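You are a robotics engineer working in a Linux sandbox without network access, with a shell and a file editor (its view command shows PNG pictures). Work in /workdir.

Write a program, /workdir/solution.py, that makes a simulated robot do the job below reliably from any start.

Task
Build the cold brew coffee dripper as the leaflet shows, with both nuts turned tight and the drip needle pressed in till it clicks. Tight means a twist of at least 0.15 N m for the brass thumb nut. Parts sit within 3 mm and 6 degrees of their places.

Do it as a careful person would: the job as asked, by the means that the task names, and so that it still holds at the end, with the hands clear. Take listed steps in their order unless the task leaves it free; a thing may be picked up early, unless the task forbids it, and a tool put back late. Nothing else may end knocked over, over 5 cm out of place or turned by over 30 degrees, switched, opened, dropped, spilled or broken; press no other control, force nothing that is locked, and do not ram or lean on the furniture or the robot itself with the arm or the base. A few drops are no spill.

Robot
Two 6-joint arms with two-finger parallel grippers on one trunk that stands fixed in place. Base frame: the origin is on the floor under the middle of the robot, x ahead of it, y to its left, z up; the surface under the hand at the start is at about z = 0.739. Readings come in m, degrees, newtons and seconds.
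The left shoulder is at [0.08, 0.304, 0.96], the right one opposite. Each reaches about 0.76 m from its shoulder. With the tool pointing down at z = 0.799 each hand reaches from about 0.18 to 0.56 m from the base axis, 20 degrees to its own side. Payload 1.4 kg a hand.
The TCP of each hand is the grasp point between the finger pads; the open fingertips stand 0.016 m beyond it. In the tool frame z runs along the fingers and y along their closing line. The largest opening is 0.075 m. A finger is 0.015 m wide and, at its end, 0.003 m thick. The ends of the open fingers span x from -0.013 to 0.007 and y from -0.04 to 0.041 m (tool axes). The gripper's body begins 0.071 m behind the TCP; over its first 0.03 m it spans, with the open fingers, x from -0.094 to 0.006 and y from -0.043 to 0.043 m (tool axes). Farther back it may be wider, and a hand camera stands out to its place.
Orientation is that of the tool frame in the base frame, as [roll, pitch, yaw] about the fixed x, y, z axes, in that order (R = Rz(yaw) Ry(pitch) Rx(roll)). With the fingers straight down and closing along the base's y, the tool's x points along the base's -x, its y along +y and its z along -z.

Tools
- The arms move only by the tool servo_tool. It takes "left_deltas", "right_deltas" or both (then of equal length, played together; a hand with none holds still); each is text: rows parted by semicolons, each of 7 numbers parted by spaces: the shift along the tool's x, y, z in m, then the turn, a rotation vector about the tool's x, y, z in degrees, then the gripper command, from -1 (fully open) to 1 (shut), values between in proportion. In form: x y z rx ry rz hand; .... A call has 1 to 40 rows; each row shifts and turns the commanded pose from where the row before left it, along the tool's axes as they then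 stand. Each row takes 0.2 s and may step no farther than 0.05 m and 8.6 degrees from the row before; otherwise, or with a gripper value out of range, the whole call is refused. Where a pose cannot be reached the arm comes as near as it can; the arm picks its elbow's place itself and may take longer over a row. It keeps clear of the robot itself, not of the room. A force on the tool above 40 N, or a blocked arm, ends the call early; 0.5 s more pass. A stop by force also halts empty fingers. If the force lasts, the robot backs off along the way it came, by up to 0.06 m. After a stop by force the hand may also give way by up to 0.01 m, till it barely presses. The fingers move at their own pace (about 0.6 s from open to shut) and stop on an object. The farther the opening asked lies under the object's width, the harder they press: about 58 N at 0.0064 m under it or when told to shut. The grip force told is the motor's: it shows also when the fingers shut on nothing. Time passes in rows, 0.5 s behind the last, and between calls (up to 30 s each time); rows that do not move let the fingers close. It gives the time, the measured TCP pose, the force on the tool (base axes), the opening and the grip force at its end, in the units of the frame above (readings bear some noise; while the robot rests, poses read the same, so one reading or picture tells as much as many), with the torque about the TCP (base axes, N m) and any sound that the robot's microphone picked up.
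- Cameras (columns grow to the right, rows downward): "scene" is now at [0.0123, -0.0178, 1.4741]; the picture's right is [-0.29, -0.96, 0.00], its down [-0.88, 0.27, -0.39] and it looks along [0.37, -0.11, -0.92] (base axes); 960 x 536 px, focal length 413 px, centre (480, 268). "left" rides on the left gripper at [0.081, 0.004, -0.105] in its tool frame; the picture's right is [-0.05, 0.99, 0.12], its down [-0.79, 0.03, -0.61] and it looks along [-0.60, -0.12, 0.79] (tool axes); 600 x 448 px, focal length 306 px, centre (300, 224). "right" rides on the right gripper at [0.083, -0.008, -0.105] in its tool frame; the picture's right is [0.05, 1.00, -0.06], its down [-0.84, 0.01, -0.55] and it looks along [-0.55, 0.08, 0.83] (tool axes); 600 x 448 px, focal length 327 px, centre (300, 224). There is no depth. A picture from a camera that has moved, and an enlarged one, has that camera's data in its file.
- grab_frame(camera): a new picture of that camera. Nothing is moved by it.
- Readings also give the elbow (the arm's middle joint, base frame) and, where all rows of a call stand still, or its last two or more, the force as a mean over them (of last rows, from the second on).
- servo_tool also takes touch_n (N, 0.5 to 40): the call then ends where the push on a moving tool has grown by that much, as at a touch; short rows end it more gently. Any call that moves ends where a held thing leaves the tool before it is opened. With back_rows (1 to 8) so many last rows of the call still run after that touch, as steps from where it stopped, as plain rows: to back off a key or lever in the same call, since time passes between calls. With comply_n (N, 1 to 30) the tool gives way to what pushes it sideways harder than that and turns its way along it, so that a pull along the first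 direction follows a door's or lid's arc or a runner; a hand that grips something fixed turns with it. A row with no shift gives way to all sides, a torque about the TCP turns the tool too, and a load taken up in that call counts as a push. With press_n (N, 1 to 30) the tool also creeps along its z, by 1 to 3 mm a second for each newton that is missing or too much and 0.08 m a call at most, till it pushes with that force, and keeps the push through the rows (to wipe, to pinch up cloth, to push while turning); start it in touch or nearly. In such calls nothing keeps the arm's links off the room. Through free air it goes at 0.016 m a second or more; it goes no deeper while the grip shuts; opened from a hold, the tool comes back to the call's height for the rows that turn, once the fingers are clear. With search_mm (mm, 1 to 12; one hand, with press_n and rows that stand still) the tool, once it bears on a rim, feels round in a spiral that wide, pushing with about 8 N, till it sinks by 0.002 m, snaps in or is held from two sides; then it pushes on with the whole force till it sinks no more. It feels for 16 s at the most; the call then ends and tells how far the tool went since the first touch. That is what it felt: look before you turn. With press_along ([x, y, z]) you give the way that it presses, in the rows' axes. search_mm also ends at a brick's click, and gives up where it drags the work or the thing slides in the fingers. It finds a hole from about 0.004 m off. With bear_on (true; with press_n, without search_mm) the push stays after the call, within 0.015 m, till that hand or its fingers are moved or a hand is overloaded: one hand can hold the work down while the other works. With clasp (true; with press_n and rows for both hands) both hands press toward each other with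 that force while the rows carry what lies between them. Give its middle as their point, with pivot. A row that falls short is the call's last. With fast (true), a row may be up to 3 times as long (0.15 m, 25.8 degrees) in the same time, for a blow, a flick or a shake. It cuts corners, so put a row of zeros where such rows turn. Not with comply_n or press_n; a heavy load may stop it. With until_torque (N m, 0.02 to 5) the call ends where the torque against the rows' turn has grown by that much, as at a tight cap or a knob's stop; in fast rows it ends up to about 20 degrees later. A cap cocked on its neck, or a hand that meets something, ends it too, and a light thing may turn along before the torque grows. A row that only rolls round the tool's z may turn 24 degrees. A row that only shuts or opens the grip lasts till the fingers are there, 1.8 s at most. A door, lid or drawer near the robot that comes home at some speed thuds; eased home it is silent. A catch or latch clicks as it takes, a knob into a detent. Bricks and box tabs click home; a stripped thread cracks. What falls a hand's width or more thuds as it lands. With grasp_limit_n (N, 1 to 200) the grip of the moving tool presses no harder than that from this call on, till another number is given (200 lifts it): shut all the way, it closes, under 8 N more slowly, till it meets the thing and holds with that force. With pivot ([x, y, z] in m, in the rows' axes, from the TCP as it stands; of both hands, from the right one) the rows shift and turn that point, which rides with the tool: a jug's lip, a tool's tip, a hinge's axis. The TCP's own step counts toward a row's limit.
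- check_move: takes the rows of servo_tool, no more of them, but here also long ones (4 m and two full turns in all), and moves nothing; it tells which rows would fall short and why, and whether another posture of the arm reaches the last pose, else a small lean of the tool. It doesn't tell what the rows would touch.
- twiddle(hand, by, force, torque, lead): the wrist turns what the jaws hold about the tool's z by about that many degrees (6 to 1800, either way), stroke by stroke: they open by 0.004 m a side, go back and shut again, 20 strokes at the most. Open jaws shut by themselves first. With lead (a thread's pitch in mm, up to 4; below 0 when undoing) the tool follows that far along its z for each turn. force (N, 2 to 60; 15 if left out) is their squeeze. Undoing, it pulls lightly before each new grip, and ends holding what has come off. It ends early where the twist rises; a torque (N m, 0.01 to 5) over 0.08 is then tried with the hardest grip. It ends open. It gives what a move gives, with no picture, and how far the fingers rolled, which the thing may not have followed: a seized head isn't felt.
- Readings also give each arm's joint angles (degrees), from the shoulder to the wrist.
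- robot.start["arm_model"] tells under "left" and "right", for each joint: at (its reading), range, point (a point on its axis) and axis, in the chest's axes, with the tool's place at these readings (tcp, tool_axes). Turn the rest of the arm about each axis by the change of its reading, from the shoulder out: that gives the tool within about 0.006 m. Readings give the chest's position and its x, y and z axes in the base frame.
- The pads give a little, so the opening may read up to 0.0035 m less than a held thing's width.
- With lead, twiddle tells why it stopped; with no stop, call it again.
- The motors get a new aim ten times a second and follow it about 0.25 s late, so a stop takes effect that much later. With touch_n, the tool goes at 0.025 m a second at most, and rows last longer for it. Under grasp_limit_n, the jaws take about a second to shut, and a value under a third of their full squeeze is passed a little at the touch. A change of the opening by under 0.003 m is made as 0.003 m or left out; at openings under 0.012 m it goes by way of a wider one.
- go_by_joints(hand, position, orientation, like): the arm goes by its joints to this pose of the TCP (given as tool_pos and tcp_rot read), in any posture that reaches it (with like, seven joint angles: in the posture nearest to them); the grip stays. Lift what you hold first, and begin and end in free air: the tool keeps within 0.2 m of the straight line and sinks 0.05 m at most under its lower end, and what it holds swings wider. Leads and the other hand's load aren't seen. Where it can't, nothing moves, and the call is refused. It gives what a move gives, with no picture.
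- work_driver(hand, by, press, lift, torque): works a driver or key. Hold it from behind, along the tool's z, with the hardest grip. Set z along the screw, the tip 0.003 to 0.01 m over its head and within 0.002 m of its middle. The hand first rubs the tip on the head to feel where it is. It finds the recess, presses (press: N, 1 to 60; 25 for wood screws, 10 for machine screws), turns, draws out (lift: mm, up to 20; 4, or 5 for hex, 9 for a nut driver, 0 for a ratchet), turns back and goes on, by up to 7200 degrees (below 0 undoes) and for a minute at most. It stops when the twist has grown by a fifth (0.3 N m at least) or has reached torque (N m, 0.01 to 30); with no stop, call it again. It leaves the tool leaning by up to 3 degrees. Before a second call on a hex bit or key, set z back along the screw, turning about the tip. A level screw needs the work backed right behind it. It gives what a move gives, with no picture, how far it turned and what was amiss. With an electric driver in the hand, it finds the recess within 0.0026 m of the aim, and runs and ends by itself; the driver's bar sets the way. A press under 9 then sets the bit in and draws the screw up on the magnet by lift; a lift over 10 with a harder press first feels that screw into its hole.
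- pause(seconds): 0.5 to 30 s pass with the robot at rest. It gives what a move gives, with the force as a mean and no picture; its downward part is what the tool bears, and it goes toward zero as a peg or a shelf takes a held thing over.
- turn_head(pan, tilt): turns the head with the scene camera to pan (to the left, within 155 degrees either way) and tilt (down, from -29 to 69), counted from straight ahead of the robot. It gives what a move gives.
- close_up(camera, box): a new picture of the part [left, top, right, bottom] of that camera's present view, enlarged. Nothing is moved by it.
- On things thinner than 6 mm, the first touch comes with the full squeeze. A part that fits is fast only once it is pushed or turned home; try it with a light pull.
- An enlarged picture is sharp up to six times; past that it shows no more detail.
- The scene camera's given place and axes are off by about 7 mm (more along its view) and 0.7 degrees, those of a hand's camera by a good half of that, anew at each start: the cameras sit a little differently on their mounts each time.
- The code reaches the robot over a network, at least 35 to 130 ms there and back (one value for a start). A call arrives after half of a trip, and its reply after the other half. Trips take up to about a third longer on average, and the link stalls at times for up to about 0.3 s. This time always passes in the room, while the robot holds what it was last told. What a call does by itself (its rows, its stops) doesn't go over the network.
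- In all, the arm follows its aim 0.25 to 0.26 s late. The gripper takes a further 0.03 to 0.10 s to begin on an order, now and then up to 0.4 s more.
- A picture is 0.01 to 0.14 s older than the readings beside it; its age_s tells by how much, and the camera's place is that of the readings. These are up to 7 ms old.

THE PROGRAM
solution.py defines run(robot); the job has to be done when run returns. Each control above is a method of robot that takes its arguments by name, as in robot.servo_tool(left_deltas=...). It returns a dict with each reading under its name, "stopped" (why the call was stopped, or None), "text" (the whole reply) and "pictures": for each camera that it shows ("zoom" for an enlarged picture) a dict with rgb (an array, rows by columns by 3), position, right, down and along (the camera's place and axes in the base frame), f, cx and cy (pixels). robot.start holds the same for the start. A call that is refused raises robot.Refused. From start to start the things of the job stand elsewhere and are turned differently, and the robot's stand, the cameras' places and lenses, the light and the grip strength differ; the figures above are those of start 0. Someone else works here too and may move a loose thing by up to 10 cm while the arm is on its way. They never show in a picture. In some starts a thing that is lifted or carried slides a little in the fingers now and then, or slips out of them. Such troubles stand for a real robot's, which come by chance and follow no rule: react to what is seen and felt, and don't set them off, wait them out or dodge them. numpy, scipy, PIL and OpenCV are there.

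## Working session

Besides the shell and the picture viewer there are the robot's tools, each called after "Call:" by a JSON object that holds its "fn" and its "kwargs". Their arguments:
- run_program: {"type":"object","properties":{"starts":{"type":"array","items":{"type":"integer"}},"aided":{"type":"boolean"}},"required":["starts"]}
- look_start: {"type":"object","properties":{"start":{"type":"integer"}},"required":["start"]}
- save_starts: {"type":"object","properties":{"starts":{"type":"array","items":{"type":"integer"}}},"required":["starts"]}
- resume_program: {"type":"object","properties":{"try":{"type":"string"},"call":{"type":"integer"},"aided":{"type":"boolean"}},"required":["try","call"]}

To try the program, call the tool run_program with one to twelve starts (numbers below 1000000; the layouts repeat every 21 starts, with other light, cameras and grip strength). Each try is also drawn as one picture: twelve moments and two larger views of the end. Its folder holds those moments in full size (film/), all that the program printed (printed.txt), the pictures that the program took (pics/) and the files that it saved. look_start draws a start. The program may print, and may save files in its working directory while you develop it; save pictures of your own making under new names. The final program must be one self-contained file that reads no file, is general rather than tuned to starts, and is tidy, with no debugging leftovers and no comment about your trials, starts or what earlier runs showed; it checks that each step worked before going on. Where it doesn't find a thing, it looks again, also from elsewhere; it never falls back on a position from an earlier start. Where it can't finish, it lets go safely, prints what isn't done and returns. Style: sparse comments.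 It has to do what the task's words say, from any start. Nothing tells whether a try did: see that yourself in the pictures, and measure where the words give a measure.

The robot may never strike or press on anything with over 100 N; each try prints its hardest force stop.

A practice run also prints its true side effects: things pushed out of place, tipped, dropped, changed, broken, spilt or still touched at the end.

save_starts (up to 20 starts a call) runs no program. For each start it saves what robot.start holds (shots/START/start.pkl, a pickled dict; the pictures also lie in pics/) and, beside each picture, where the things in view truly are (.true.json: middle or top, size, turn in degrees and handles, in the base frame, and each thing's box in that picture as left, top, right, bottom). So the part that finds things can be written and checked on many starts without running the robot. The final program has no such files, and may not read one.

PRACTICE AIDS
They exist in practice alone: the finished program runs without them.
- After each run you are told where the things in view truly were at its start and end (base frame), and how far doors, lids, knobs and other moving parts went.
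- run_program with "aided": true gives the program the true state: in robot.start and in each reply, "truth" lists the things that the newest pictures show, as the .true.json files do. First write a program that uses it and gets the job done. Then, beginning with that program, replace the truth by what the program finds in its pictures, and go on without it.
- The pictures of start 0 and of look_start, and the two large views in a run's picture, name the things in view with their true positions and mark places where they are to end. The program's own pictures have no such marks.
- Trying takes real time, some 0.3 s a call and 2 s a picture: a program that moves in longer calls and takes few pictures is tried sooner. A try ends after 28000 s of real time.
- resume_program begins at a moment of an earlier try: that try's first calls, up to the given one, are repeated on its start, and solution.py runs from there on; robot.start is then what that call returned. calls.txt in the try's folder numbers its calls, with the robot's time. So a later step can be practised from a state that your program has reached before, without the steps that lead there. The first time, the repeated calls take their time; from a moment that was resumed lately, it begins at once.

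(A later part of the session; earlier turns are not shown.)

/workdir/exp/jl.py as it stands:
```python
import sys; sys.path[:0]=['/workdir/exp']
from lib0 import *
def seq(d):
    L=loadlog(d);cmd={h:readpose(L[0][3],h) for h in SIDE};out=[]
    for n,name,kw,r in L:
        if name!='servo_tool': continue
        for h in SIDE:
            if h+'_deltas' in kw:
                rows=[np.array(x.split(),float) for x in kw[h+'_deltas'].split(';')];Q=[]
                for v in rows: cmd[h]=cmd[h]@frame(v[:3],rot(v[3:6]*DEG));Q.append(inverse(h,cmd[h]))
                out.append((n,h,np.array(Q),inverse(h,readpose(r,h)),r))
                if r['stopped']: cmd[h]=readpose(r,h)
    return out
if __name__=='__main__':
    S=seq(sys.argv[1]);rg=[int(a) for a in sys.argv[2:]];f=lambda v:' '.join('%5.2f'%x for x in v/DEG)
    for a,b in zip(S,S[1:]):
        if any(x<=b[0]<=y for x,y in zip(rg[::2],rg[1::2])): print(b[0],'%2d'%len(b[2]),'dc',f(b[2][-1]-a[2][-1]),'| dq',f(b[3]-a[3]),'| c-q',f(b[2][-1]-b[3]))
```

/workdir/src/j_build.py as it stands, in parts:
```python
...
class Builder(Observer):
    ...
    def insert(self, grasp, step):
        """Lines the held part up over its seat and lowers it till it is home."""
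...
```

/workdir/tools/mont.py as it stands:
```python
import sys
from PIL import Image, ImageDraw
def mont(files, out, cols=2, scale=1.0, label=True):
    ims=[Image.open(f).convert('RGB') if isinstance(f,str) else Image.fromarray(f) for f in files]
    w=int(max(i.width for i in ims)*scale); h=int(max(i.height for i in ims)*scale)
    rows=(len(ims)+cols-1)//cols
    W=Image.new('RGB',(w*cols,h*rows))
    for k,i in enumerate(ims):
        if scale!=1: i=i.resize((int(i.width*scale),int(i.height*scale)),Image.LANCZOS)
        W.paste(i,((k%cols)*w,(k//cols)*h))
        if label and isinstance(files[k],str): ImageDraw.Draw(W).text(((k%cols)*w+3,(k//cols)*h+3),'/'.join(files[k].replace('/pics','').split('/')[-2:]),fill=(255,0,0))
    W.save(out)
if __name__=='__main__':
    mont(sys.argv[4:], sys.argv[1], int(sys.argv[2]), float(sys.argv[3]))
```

```bash
cd /workdir && cat > tools/s.sh <<'E'
#!/bin/bash
# short log of runs
for d in "$@"; do echo "## $d"; grep -v -E ' find |sight#|settle|lined up|truth| down | home ' $d/say.txt | cut -c1-150; grep truth $d/say.txt | tail -1; done
E
chmod +x tools/s.sh; tools/s.sh runs/020_start*
```

```text
## runs/020_start0
25/44 == checkpoint 0 s 0.9170 table 0.7505 real 57 [1.29 -0.7 0.21 3.73 -3.46 -0.09] [0.17 -0.73 0.59 -0.45 0.89 2.69]
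25/44 plan cup 2.08 left lean 8 spot False
31/54  gap 54.6 55.1 [-0.01 -0.13 0.23]
43/70   entered [0.38 0.11 7.28] [0.2 -1.9 1.9]
51/75   seated [0.09 0.56 0.24] 0.0806
51/75 == checkpoint 1 s 0.9210 table 0.7431 real 115 [0.84 -0.2 1.73 1.61 -3.75 0.37] [0.18 -0.55 1.48 -1.6 0.91 2.72]
51/75 plan beaker 0.189 right lean 16 spot False
58/92  gap 47.3 47.9 [0.35 0.33 1.29]
73/109   entered [-0.58 -0.76 20.97] [0.3 -0.2 1.3]
81/116   seated [0.27 -0.19 0.49] 0.233
81/116 == checkpoint 2 s 0.9210 table 0.7418 real 183 [0.84 -0.19 1.79 1.54 -3.76 0.38] [0.1 -1.02 2.35 -2.28 0.83 2.8 ]
81/116 plan funnel 3.09 right lean 31 spot False
89/131  gap 51 51.7 [-0.32 -1.08 0.9 ]
104/148   entered [-0.43 -1.03 2.06] [-0.7 0.2 3.3]
120/163   entered [0.67 0.57 0.84] [-0.5 0.2 4.2]
128/168   seated [0.27 0.13 0.28] 0.176
128/168 == checkpoint 3 s 0.9230 table 0.7411 real 292 [0.9 -0.09 1.58 1.64 -3.72 0.32] [-0.14 -0.84 2.31 -2.42 0.72 3.02]
128/168 plan long 1.45 left lean 31 spot False
135/184  gap 19.7 20.3 [-0.64 -0.35 -0.32]
150/202   entered [1.74 -1.1 7.97] [-0.1 0.5 2.9]
158/209   seated [0.29 0.34 0.19] 0.0806
158/209 == checkpoint 4 s 0.9241 table 0.7411 real 370 [0.99 0.11 1.21 1.63 -3.59 0.26] [-0.14 -0.77 2.23 -2.38 0.75 3. ]
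158/209 plan long 1.68 left lean 24 spot False
165/221  gap 19.7 20.4 [0.11 0.49 0.26]
180/240   entered [0.26 -0.1 7.08] [0.7 0.4 2.8]
188/247   seated [-0.26 0.27 0.14] 0.0262
188/247 == checkpoint 5 s 0.9250 table 0.7409 real 446 [1.18 0.09 0.88 1.7 -3.62 0.04] [-0.14 -0.75 2.16 -2.34 0.75 3. ]
188/247 plan shelf 0.801 right lean 8 spot False
195/262  gap 11.9 12.5 [0.09 -0.49 0.81]
207/277   entered [0.38 -0.44 16.22] [-0.7 0. 2.2]
215/283   seated [-0.21 -0.04 -0.13] 0.0694
215/283 == checkpoint 6 s 0.9251 table 0.7410 real 517 [1.18 0.1 0.87 1.7 -3.63 0.04] [-0.15 -0.79 2.04 -2.2 0.75 3.33]
215/283 plan amber 1.02 right lean 24 spot False
221/294  gap 49.1 50 [-0.78 -0.33 -0.05]
233/311   entered [0.89 -0.01 21.27] [0.5 0.1 1.8]
241/318   seated [0.04 -0.28 -0.21] 0.11
241/318 == checkpoint 7 s 0.9253 table 0.7411 real 590 [1.17 0.1 0.85 1.72 -3.62 0.05] [-0.1 -0.74 1.97 -2.12 0.79 3.28]
241/318 plan filter 3.61 right lean 16 spot False
247/330  gap 9.5 11.1 [0.22 0.24 0.82]
259/347   entered [-0.73 -0.55 23.31] [1.3 0.9 2.3]
267/354   seated [0.08 -0.5 0.15] 0.0291
267/354 == checkpoint 8 s 0.9258 table 0.7410 real 652 [1.17 0.1 0.85 1.73 -3.62 0.05] [-0.05 -0.61 1.63 -2.01 0.83 3.18]
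267/354 plan dish 1.94 right lean 8 spot False
273/365  gap 51.3 51.8 [-0.39 0.59 1.31]
282/379   entered [-0.27 -0.33 1.07] [2.3 1.2 6.6]
290/385   seated [0.21 -0.41 0.2 ] 0.121
290/385 == checkpoint 9 s 0.9256 table 0.7411 real 722 [1.17 0.09 0.85 1.72 -3.62 0.05] [-0.12 -0.62 1.49 -1.95 0.8 3.25]
290/385 plan short 2.35 left lean 37 spot False
298/403  gap 19.6 20.4 [0.64 0.39 1.3 ]
310/418   entered [-0.8 0.45 5.92] [3.8 -6.8 1.5]
318/425   seated [-0.28 0.16 -0.02] 0.079
318/425 == checkpoint 10 s 0.9257 table 0.7409 real 793 [1.18 0.09 0.9 1.67 -3.6 0.04] [-0.12 -0.62 1.48 -1.94 0.8 3.25]
318/425 plan short 3.36 left lean 43 spot False
326/439  gap 19.6 20.4 [0.54 0.13 0.6 ]
341/458   entered [8.67 -5.75 14.02] [-0.3 0.2 8.7]
351/468   entered [-0.5 1.06 5.27] [-0.7 0.3 2.4]
359/475   seated [-0.13 0. 0.03] 0.0602
359/475 == checkpoint 11 s 0.9263 table 0.7408 real 905 [1.24 0.16 0.96 1.74 -3.57 -0. ] [-0.13 -0.61 1.44 -1.92 0.8 3.25]
359/475 plan shelf 1.06 right lean 16 spot False
368/494  gap 11.7 12.5 [-0.47 0.6 -0.04]
380/510   entered [-0.06 -0.41 14.04] [4.8 4.6 2.8]
388/517   seated [0.11 0. -0.01] 0.102
388/517 == checkpoint 12 s 0.9263 table 0.7408 real 974 [1.24 0.16 0.96 1.74 -3.57 0. ] [-0.13 -0.61 1.42 -1.88 0.81 3.32]
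388/517    truth s 0.935 [0.34, -0.094, 0.751] 158 post [71.  0.] [ 12.8 167.9] t0; post [-72.  -0.] [155.1 244.9] t0; post [-73.   1.] [ 12.8 167.9] t0; post [72. -1.] [155.1 244.9] t0; shelf [0. 0.] [224.6 234.2] t0; shelf [-1. -0.] [144.4 155.1] t0; cup [0. 0.] [11.8 43.9] t0; beaker [-1. -0.] [ 16.  100.5] t0; funnel [-1. -1.] [ 93.  115.5] t0; glass [0. 0.] [126.2 189.3] t0; filter [-0.  1.] [130.5 180.7] t0; dish [-0.  1.] [184.  202.1] t0;
## runs/020_start2
25/46 == checkpoint 0 s 1.0192 table 0.7462 real 60 [0.93 0.62 0.15 -0.1 -1.88 -4.28] [0.15 0.8 0.65 4.37 0.3 3.26]
25/46 plan cup 1.83 right lean 16 spot False
31/56  gap 60.1 61.2 [-1.27 0.32 0.53]
40/70   entered [-0.33 -0.2 8.45] [-0.4 -1.1 3.1]
48/75   seated [-0.41 0.11 0.2 ] 0.132
48/75 == checkpoint 1 s 1.0202 table 0.7467 real 108 [0.91 0.67 0.03 0.01 -1.88 -4.27] [0.18 0.84 0.44 4.58 0.26 3.28]
48/75 plan beaker 0.13 left lean 8 spot False
55/91  gap 52.3 53 [-0.62 -0.14 -0.04]
67/105   entered [0.41 -0.75 23.59] [-0.7 0.2 2.2]
75/113   seated [-0.33 -0.07 0.35] 0.512
75/113 == checkpoint 2 s 1.0206 table 0.7457 real 168 [0.68 0.6 0.7 -0.51 -1.84 -3.99] [0.19 0.85 0.45 4.55 0.26 3.28]
75/113 plan funnel 1.73 right lean 16 spot False
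82/128  gap 56 57.2 [-1.36 0.69 -0.61]
91/141   entered [-0.13 -0.43 2.54] [-0.3 0.5 3.2]
99/146   seated [0.27 0.58 0.53] 0.189
99/146 == checkpoint 3 s 1.0207 table 0.7456 real 229 [0.67 0.62 0.7 -0.52 -1.83 -3.98] [0.2 0.93 0.43 4.48 0.25 3.33]
99/146 plan long 2.82 left lean 31 spot False
106/162  gap 21.7 22.5 [-1.25 -1.22 -0.07]
118/178   entered [0.16 -0.18 8.17] [0.4 0.5 1.6]
126/184   seated [-0.11 -0.15 0.24] 0.251
126/184 == checkpoint 4 s 1.0203 table 0.7456 real 290 [0.71 0.5 0.61 -0.42 -1.9 -4.01] [0.2 0.94 0.47 4.45 0.25 3.33]
126/184 plan long 1.08 left lean 31 spot False
133/196  gap 21.7 22.4 [-0.85 0.82 0.42]
145/211   entered [0.07 0.26 7.16] [-0.6 -0.1 2.7]
153/218   seated [0.13 0.47 0.12] 0.088
153/218 == checkpoint 5 s 1.0197 table 0.7453 real 357 [0.69 0.29 0.84 -0.68 -1.82 -3.9 ] [0.2 0.94 0.5 4.42 0.24 3.32]
153/218 plan shelf 0.609 right lean 16 spot False
161/233  gap 13.4 13.8 [0.37 0.83 -0.02]
173/248   entered [-0.03 -0.34 14.36] [6.3 8. 1.3]
181/254   seated [0.04 0.01 -0.11] 0.185
181/254 == checkpoint 6 s 1.0188 table 0.7460 real 420 [0.69 0.29 0.88 -0.69 -1.83 -3.9 ] [0.23 1.01 0.36 4.85 0.08 3.18]
181/254 plan amber 1.67 left lean 8 spot False
188/270  gap 54 55 [-0.37 0.15 -0.04]
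197/285   entered [0.58 0.03 21.72] [7.3 -4.7 1.7]
205/292   seated [0.52 0.52 -0.1 ] 0.212
205/292 == checkpoint 7 s 1.0190 table 0.7460 real 490 [0.69 0.35 0.83 -0.62 -1.89 -3.95] [0.24 1.02 0.36 4.85 0.06 3.18]
205/292 plan filter 2.66 left lean 16 spot False
212/304  gap 11.1 12.2 [-2.16 -0.77 0.33]
224/320   entered [0.07 0.09 22.85] [6.4 -5.1 2.2]
232/327   seated [-0.36 -0.07 0.03] 0.0369
232/327 == checkpoint 8 s 1.0187 table 0.7460 real 549 [0.72 0.39 0.76 -0.66 -1.89 -3.99] [0.25 0.99 0.41 4.8 0.05 3.16]
232/327 plan dish 2.4 left lean 24 spot False
239/339  gap 56.2 57.1 [-0.2 -1.03 0.75]
248/352   entered [0.64 -0.49 1.29] [-1. -0.6 2.5]
256/357   seated [0.25 -0.51 0.24] 0.144
256/357 == checkpoint 9 s 1.0188 table 0.7459 real 609 [0.71 0.41 0.77 -0.65 -1.88 -3.99] [0.25 1. 0.4 4.81 0.05 3.16]
256/357 plan short 2.48 left lean 31 spot False
263/369  gap 21.7 22.4 [-1.64 0.43 0.72]
272/382   entered [0.47 -0.03 7.11] [4.3 -2.7 1.5]
280/388   seated [0.09 -0.27 -0.1 ] 0.0361
280/388 == checkpoint 10 s 1.0186 table 0.7459 real 680 [0.7 0.38 0.78 -0.64 -1.89 -3.99] [0.25 1.01 0.4 4.81 0.05 3.16]
280/388 plan short 1.42 left lean 31 spot False
286/398  gap 21.6 22.4 [-2.2 0.33 0.15]
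298/413   entered [0.09 0.65 6.89] [-0.1 0.6 1.7]
306/420   seated [-0.39 0.21 -0.12] 0.0898
306/420 == checkpoint 11 s 1.0183 table 0.7460 real 747 [0.68 0.24 0.78 -0.62 -1.83 -3.96] [0.26 1.01 0.4 4.79 0.04 3.16]
306/420 plan shelf 4.36 right lean 31 spot False
314/435  gap 14 13.7 [0.97 0.56 -0.41]
323/451   entered [-1.23 -1.02 14.37] [7.5 6.4 3.7]
331/458   seated [-0.25 -0.04 -0.14] 0.121
331/458 == checkpoint 12 s 1.0184 table 0.7463 real 815 [0.68 0.24 0.76 -0.62 -1.83 -3.96] [0.24 1.06 0.3 4.97 0.04 3.33]
331/458    truth s 1.020 [0.36, 0.052, 0.757] -87 post [-72.   1.] [ 12.7 167.6] t0; post [73.  0.] [154.9 245.1] t0; post [73.  0.] [ 12.7 167.6] t0; post [-72.   1.] [154.9 245.1] t0; shelf [ 1. -0.] [224.5 235.3] t0; shelf [0. 1.] [145.1 154.9] t0; cup [0. 0.] [11.8 44.1] t0; beaker [-0. -1.] [ 15.7 101. ] t0; funnel [-1. -1.] [ 92.2 115.7] t0; glass [0. 1.] [126.5 190.2] t0; filter [0. 1.] [130.4 180.4] t0; dish [1. 2.] [184.3 202. ] t0;
```

```bash
cd /workdir && awk -F/ '($1>=93 && $1<=124) || ($1>=327 && $1<=352)' runs/020_start0/say.txt | cut -c1-150; python exp/jl.py runs/020_start0 330 352
```

```text
93/137     sight#32 beaker,cup,base 0.95 0.68/536 0.75/620 z2 10 d [-2.15 -0.47 -0.99]
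93/137     sight#33 funnel 0.58 0.55 0.52 0.60/304 0.00/0 z2 4 d [-0.19 0.34 0.56]
97/140     sight#34 beaker,cup,base 0.98 0.71/508 0.78/421 z2 4 d [0.06 -0.82 -0.39]
97/140     sight#35 funnel 0.56 0.54 0.53 0.58/302 0.00/0 z2 8 d [0.2 -0.09 -0.2 ]
97/140   lined up [-2.01 -1.12 9.42] 0.632
100/143     sight#36 beaker,cup,base 0.97 0.69/515 0.78/442 z2 10 d [-1.11 -0.49 -1.33]
100/143     sight#37 funnel 0.53 0.53 0.50 0.55/301 0.00/0 z2 5 d [0.1 -0.04 -0.1 ]
100/143   lined up [1.53 0.12 13.06] 0.443
103/145     sight#38 beaker,cup,base 0.97 0.69/543 0.79/447 z2 2 d [0.39 -0.23 0.1 ]
103/145     sight#39 funnel 0.52 0.53 0.52 0.58/301 0.00/0 z2 4 d [0.27 -0.47 -0.48]
103/145   lined up [0.13 -0.56 11.29] 0.0979
104/148   entered [-0.43 -1.03 2.06] [-0.7 0.2 3.3]
105/150   down [6. 3.38 0.95] [-4.6 -2.1 13.7]
107/150     sight#40 beaker,cup,base 0.71 0.68 0.65 0.40/425 0.68/398 z2 4 d [-0.97 -0.58 -0.81]
107/150     sight#41 funnel 0.26 0.58 0.54 0.63/287 0.00/0 z2 3 d [-1.37 -1.07 0.67]
107/150   home [5.68 2.95 2.6 ]
110/153     sight#42 beaker,cup,base 0.95 0.69/440 0.76/374 z2 3 d [-0.34 -0.17 -0.57]
110/153     sight#43 funnel 0.56 0.55 0.53 0.58/287 0.00/0 z2 6 d [0.13 0.25 -0.29]
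110/153   lined up [-0.83 -1.24 11.28] 0.377
113/155     sight#44 beaker,cup,base 0.93 0.69/460 0.73/377 z2 7 d [0.45 -0.66 -0.02]
113/155     sight#45 funnel 0.57 0.54 0.52 0.59/287 0.00/0 z2 2 d [0.02 0.13 -0.04]
113/155   lined up [-1.98 -0.12 11.57] 0.655
116/158     sight#46 beaker,cup,base 0.93 0.68/438 0.74/364 z2 7 d [-0.83 0.44 -0.37]
116/158     sight#47 funnel 0.58 0.56 0.53 0.60/287 0.00/0 z2 2 d [0. 0.03 -0.07]
116/158   lined up [1.25 0.85 12.43] 0.182
119/160     sight#48 beaker,cup,base 0.93 0.68/454 0.74/377 z2 3 d [-0.15 -0.24 -0.37]
119/160     sight#49 funnel 0.57 0.56 0.52 0.59/286 0.00/0 z2 4 d [0.06 -0.02 -0.07]
119/160   lined up [0.32 -0.13 11.59] 0.252
120/163   entered [0.67 0.57 0.84] [-0.5 0.2 4.2]
121/164   down [7.42 5.66 1.07] [-2.7 -2.5 11.2]
123/164     sight#50 beaker,cup,base 0.72 0.69 0.66 0.41/341 0.71/307 z2 1 d [-0.24 0.38 0.02]
123/164     sight#51 funnel 0.23 0.59 0.56 0.65/257 0.00/0 z2 4 d [-3.04 -2.32 0.47]
123/164   home [4.4 2.7 1.56]
330/446     sight#134 long,short,dish,filter 0.70 0.68 0.64 0.73/192 0.00/0 z2 13 d [-1.96 1.01 -2.47]
330/446     sight#135 short 0.66 0.62 0.60 0.70/170 0.00/0 z2 4 d [1.75 -1.02 0.09]
334/450     sight#136 long,short,dish,filter 0.72 0.68 0.66 0.81/77 0.00/0 z2 1 d [0.36 0.44 0.17]
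334/450     sight#137 short 0.68 0.66 0.63 0.73/158 0.00/0 z2 1 d [0.06 0.04 -0.06]
334/450   lined up [-1.07 1.98 12.83] 0.66
337/453     sight#138 long,short,dish,filter 0.70 0.68 0.63 0.76/100 0.00/0 z2 6 d [-0.48 0.03 -0.65]
337/453     sight#139 short 0.68 0.68 0.64 0.75/196 0.00/0 z2 1 d [-0.18 0.35 0.81]
337/453   lined up [-0.28 0.77 17.55] 1.49
340/455     sight#140 long,short,dish,filter 0.68 0.65 0.62 0.76/80 0.00/0 z2 2 d [-0.56 -0.27 -0.15]
340/455     sight#141 short 0.68 0.66 0.63 0.72/192 0.00/0 z2 2 d [-0.01 0.04 -0.11]
340/455   lined up [-0.32 0.47 15.29] 0.365
341/458   entered [8.67 -5.75 14.02] [-0.3 0.2 8.7]
344/460     sight#142 long,short,dish,filter 0.66 0.67 0.62 0.75/111 0.86/10 z2 4 d [-1.63 0.81 -1.06]
344/460     sight#143 short 0.72 0.67 0.63 0.76/191 0.00/0 z2 1 d [0.04 -0.05 -0.1 ]
344/460   lined up [2.27 -1.29 17.69] 0.43
347/463     sight#144 long,short,dish,filter 0.73 0.70 0.83/72 0.84/4 z2 2 d [0.24 -0.36 0.82]
347/463     sight#145 short 0.73 0.70 0.67 0.77/191 0.00/0 z2 0 d [-0.04 0.02 -0.02]
347/463   lined up [0.94 1.35 14.5 ] 0.388
350/466     sight#146 long,short,dish,filter 0.71 0.67 0.65 0.78/96 0.00/0 z2 5 d [-0.34 0.61 -1.13]
350/466     sight#147 short 0.70 0.67 0.63 0.74/191 0.00/0 z2 1 d [0.02 0.03 -0. ]
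350/466   lined up [0.15 -0.64 17.44] 0.42
351/468   entered [-0.5 1.06 5.27] [-0.7 0.3 2.4]
352/470   down [6.76 -2.46 1.12] [-0.7 -0.1 10. ]
331  2 dc -0.42 -0.61  0.68  0.59  0.01  0.29 | dq -0.46 -0.17  0.66 -0.35  0.49  0.32 | c-q -0.06 -0.19 -0.09  0.19  0.31  0.69
332  7 dc  0.00  0.78  1.89 -2.79  0.02 -0.96 | dq -0.03  0.45  2.01 -2.15 -0.15  0.12 | c-q -0.04  0.14 -0.21 -0.45  0.48 -0.40
335  7 dc  0.03 -0.28 -0.08 -0.20  0.05  0.11 | dq  0.07 -0.52  0.07 -0.32  0.00  0.14 | c-q -0.08  0.37 -0.36 -0.33  0.54 -0.43
338  7 dc  0.70  1.01 -1.51  1.53 -1.32  0.23 | dq  0.76  0.96 -1.39  1.43 -1.37  0.33 | c-q -0.14  0.42 -0.48 -0.23  0.58 -0.52
341  8 dc  0.18  0.79  1.12 -1.54 -0.24  1.10 | dq  0.15  0.61  0.56 -2.88  1.46 -0.00 | c-q -0.12  0.60  0.08  1.11 -1.12  0.58
342  8 dc  0.01 -0.73 -1.61  2.03  0.31 -0.75 | dq  0.03 -0.56 -1.18  3.34 -1.57  0.10 | c-q -0.14  0.43 -0.35 -0.20  0.76 -0.26
345  7 dc -0.36  0.04  0.10  0.37  0.36  0.41 | dq -0.38  0.30  0.10  0.40  0.54  0.28 | c-q -0.12  0.16 -0.35 -0.23  0.58 -0.12
348  7 dc -0.18 -0.15  0.05 -0.10  0.09  0.21 | dq -0.20 -0.33 -0.04  0.05  0.17  0.65 | c-q -0.10  0.35 -0.26 -0.38  0.50 -0.57
351  8 dc -0.01  0.69  1.68 -2.04 -0.04  0.25 | dq -0.09  0.87  1.44 -1.65  0.20  0.07 | c-q -0.02  0.17 -0.02 -0.77  0.27 -0.39
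352  6 dc -0.01  0.63  1.62 -2.27  0.04  0.03 | dq  0.02  0.28  1.46 -3.37  1.35 -0.47 | c-q -0.05  0.52  0.14  0.32 -1.04  0.10
```

View /workdir/runs/020_start0/film.png

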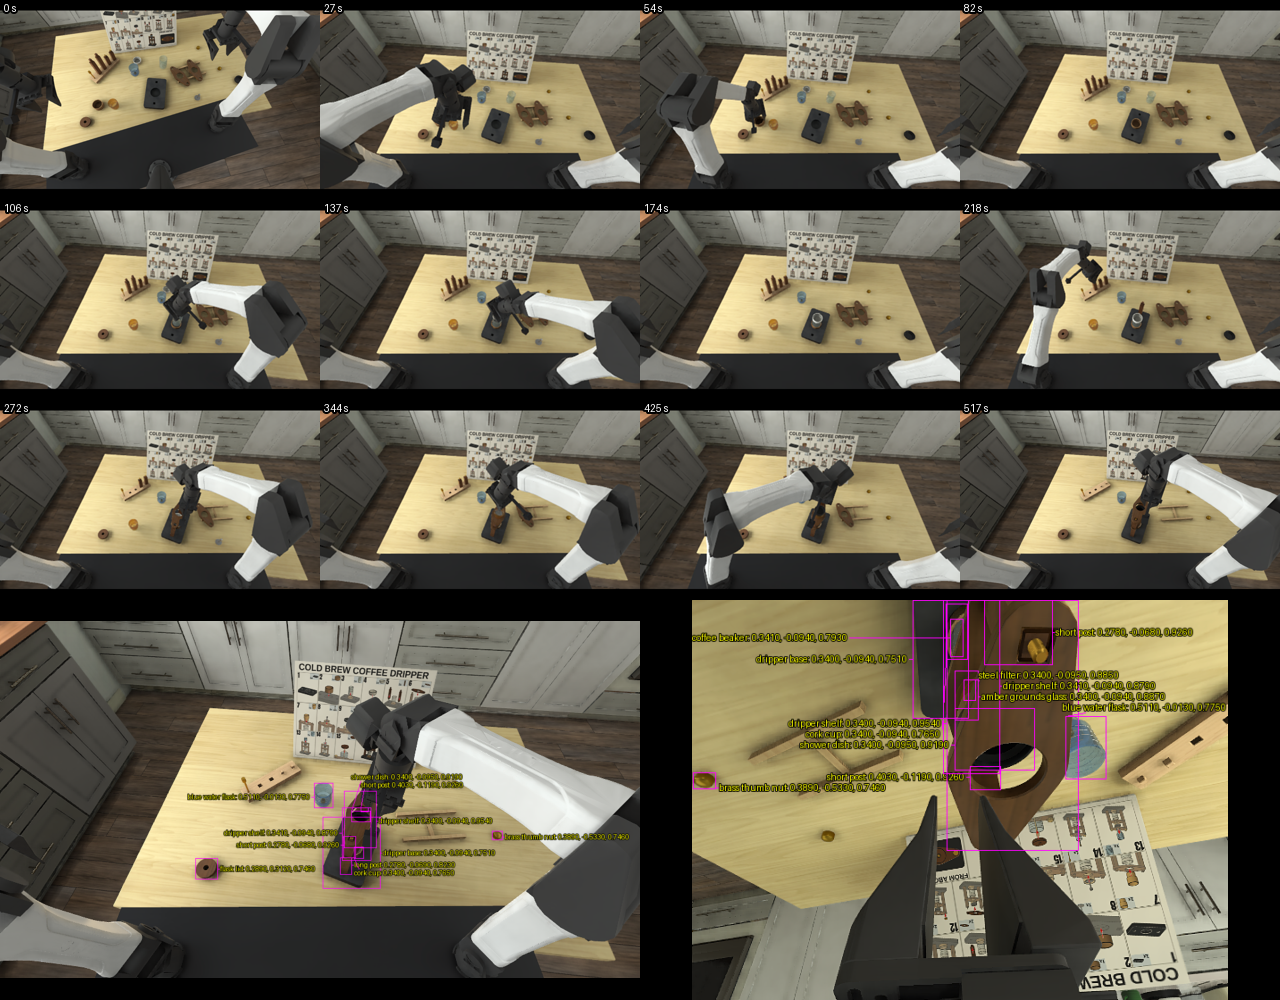

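```bash
cd /workdir && python - <<'E'
import sys; sys.path.insert(0,'tools')
from mont import *
import numpy as np
mont([np.array(Image.open('runs/020_start0/ov_%03d.jpg'%k))[:,:600] for k in (140,141,146,147,38,39)],'pics/m.png',2)
E
```

```text
(no output)
```

View /workdir/pics/m.png

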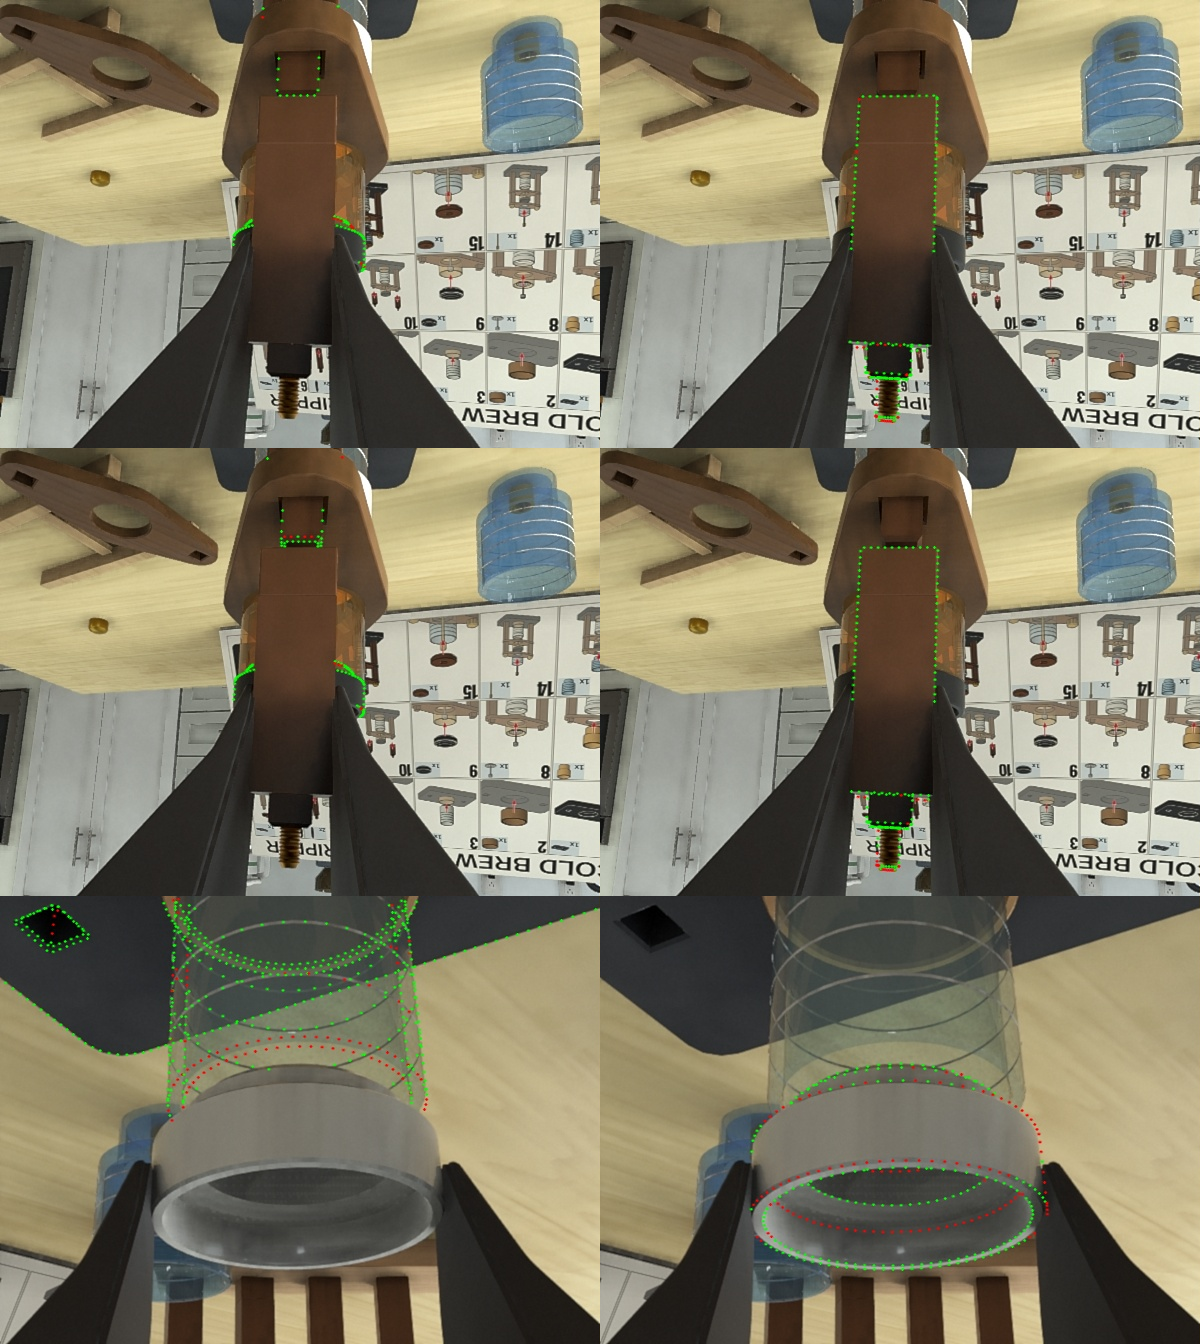

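```bash
cd /workdir && grep -h -B1 'lined up' runs/020_start0/say.txt runs/020_start2/say.txt | grep sight | awk '{print $2,$3,$(NF-7),$(NF-6)}' | tr '\n' ';' | cut -c1-2500; python - <<'E'
import sys; sys.path.insert(0,'tools')
from mont import *
import numpy as np
ims=[np.array(Image.open('runs/020_start%d/ov_%03d.jpg'%(s,k)))[y:y+250,130:470] for s,k,y in ((0,31,100),(0,39,140),(2,30,140),(0,51,140))]
mont(ims,'pics/m.png',2,2.2)
E
```

```text
sight#11 cup 0.79/346 0.80/195;sight#13 cup 0.80/346 0.80/194;sight#22 beaker 0.56/670 0.65/358;sight#24 beaker 0.56/671 0.63/360;sight#26 beaker 0.58/672 0.65/361;sight#35 funnel 0.00/0 z2;sight#37 funnel 0.00/0 z2;sight#39 funnel 0.58/301 0.00/0;sight#43 funnel 0.58/287 0.00/0;sight#45 funnel 0.59/287 0.00/0;sight#47 funnel 0.60/287 0.00/0;sight#49 funnel 0.59/286 0.00/0;sight#58 long 0.84/133 0.89/56;sight#60 long 0.82/123 0.89/54;sight#62 long 0.82/123 0.88/56;sight#71 long 0.82/173 0.79/39;sight#73 long 0.83/170 0.81/37;sight#75 long 0.74/33 z2;sight#84 shelf 0.74/279 0.81/188;sight#86 shelf 0.76/278 0.82/191;sight#95 amber 0.55/715 0.52/240;sight#97 amber 0.55/714 0.52/231;sight#106 filter 0.79/168 0.71/106;sight#108 filter 0.80/168 0.73/105;sight#117 dish 0.74/166 z2;sight#126 short 0.87/180 0.80/37;sight#128 short 0.80/185 0.82/37;sight#137 short 0.73/158 0.00/0;sight#139 short 0.75/196 0.00/0;sight#141 short 0.72/192 0.00/0;sight#143 short 0.00/0 z2;sight#145 short 0.77/191 0.00/0;sight#147 short 0.00/0 z2;sight#156 shelf 0.76/284 0.81/202;sight#158 shelf 0.76/285 0.82/200;sight#11 cup 0.82/341 0.83/175;sight#20 beaker 0.60/674 0.63/447;sight#22 beaker 0.62/674 0.66/447;sight#31 funnel 0.58/330 0.81/183;sight#40 long 0.77/140 0.86/108;sight#42 long 0.75/141 0.83/106;sight#51 long 0.78/179 0.88/91;sight#53 long 0.78/179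 0.86/92;sight#62 shelf 0.78/268 0.79/121;sight#64 shelf 0.79/264 0.78/118;sight#73 amber 0.52/715 0.57/526;sight#82 filter 0.75/166 0.77/127;sight#84 filter 0.77/166 0.78/127;sight#93 dish 0.63/328 0.77/117;sight#102 short 0.80/220 0.89/65;sight#111 short 0.84/235 0.85/86;sight#113 short 0.80/234 0.86/86;sight#122 shelf 0.80/309 0.73/382;
```

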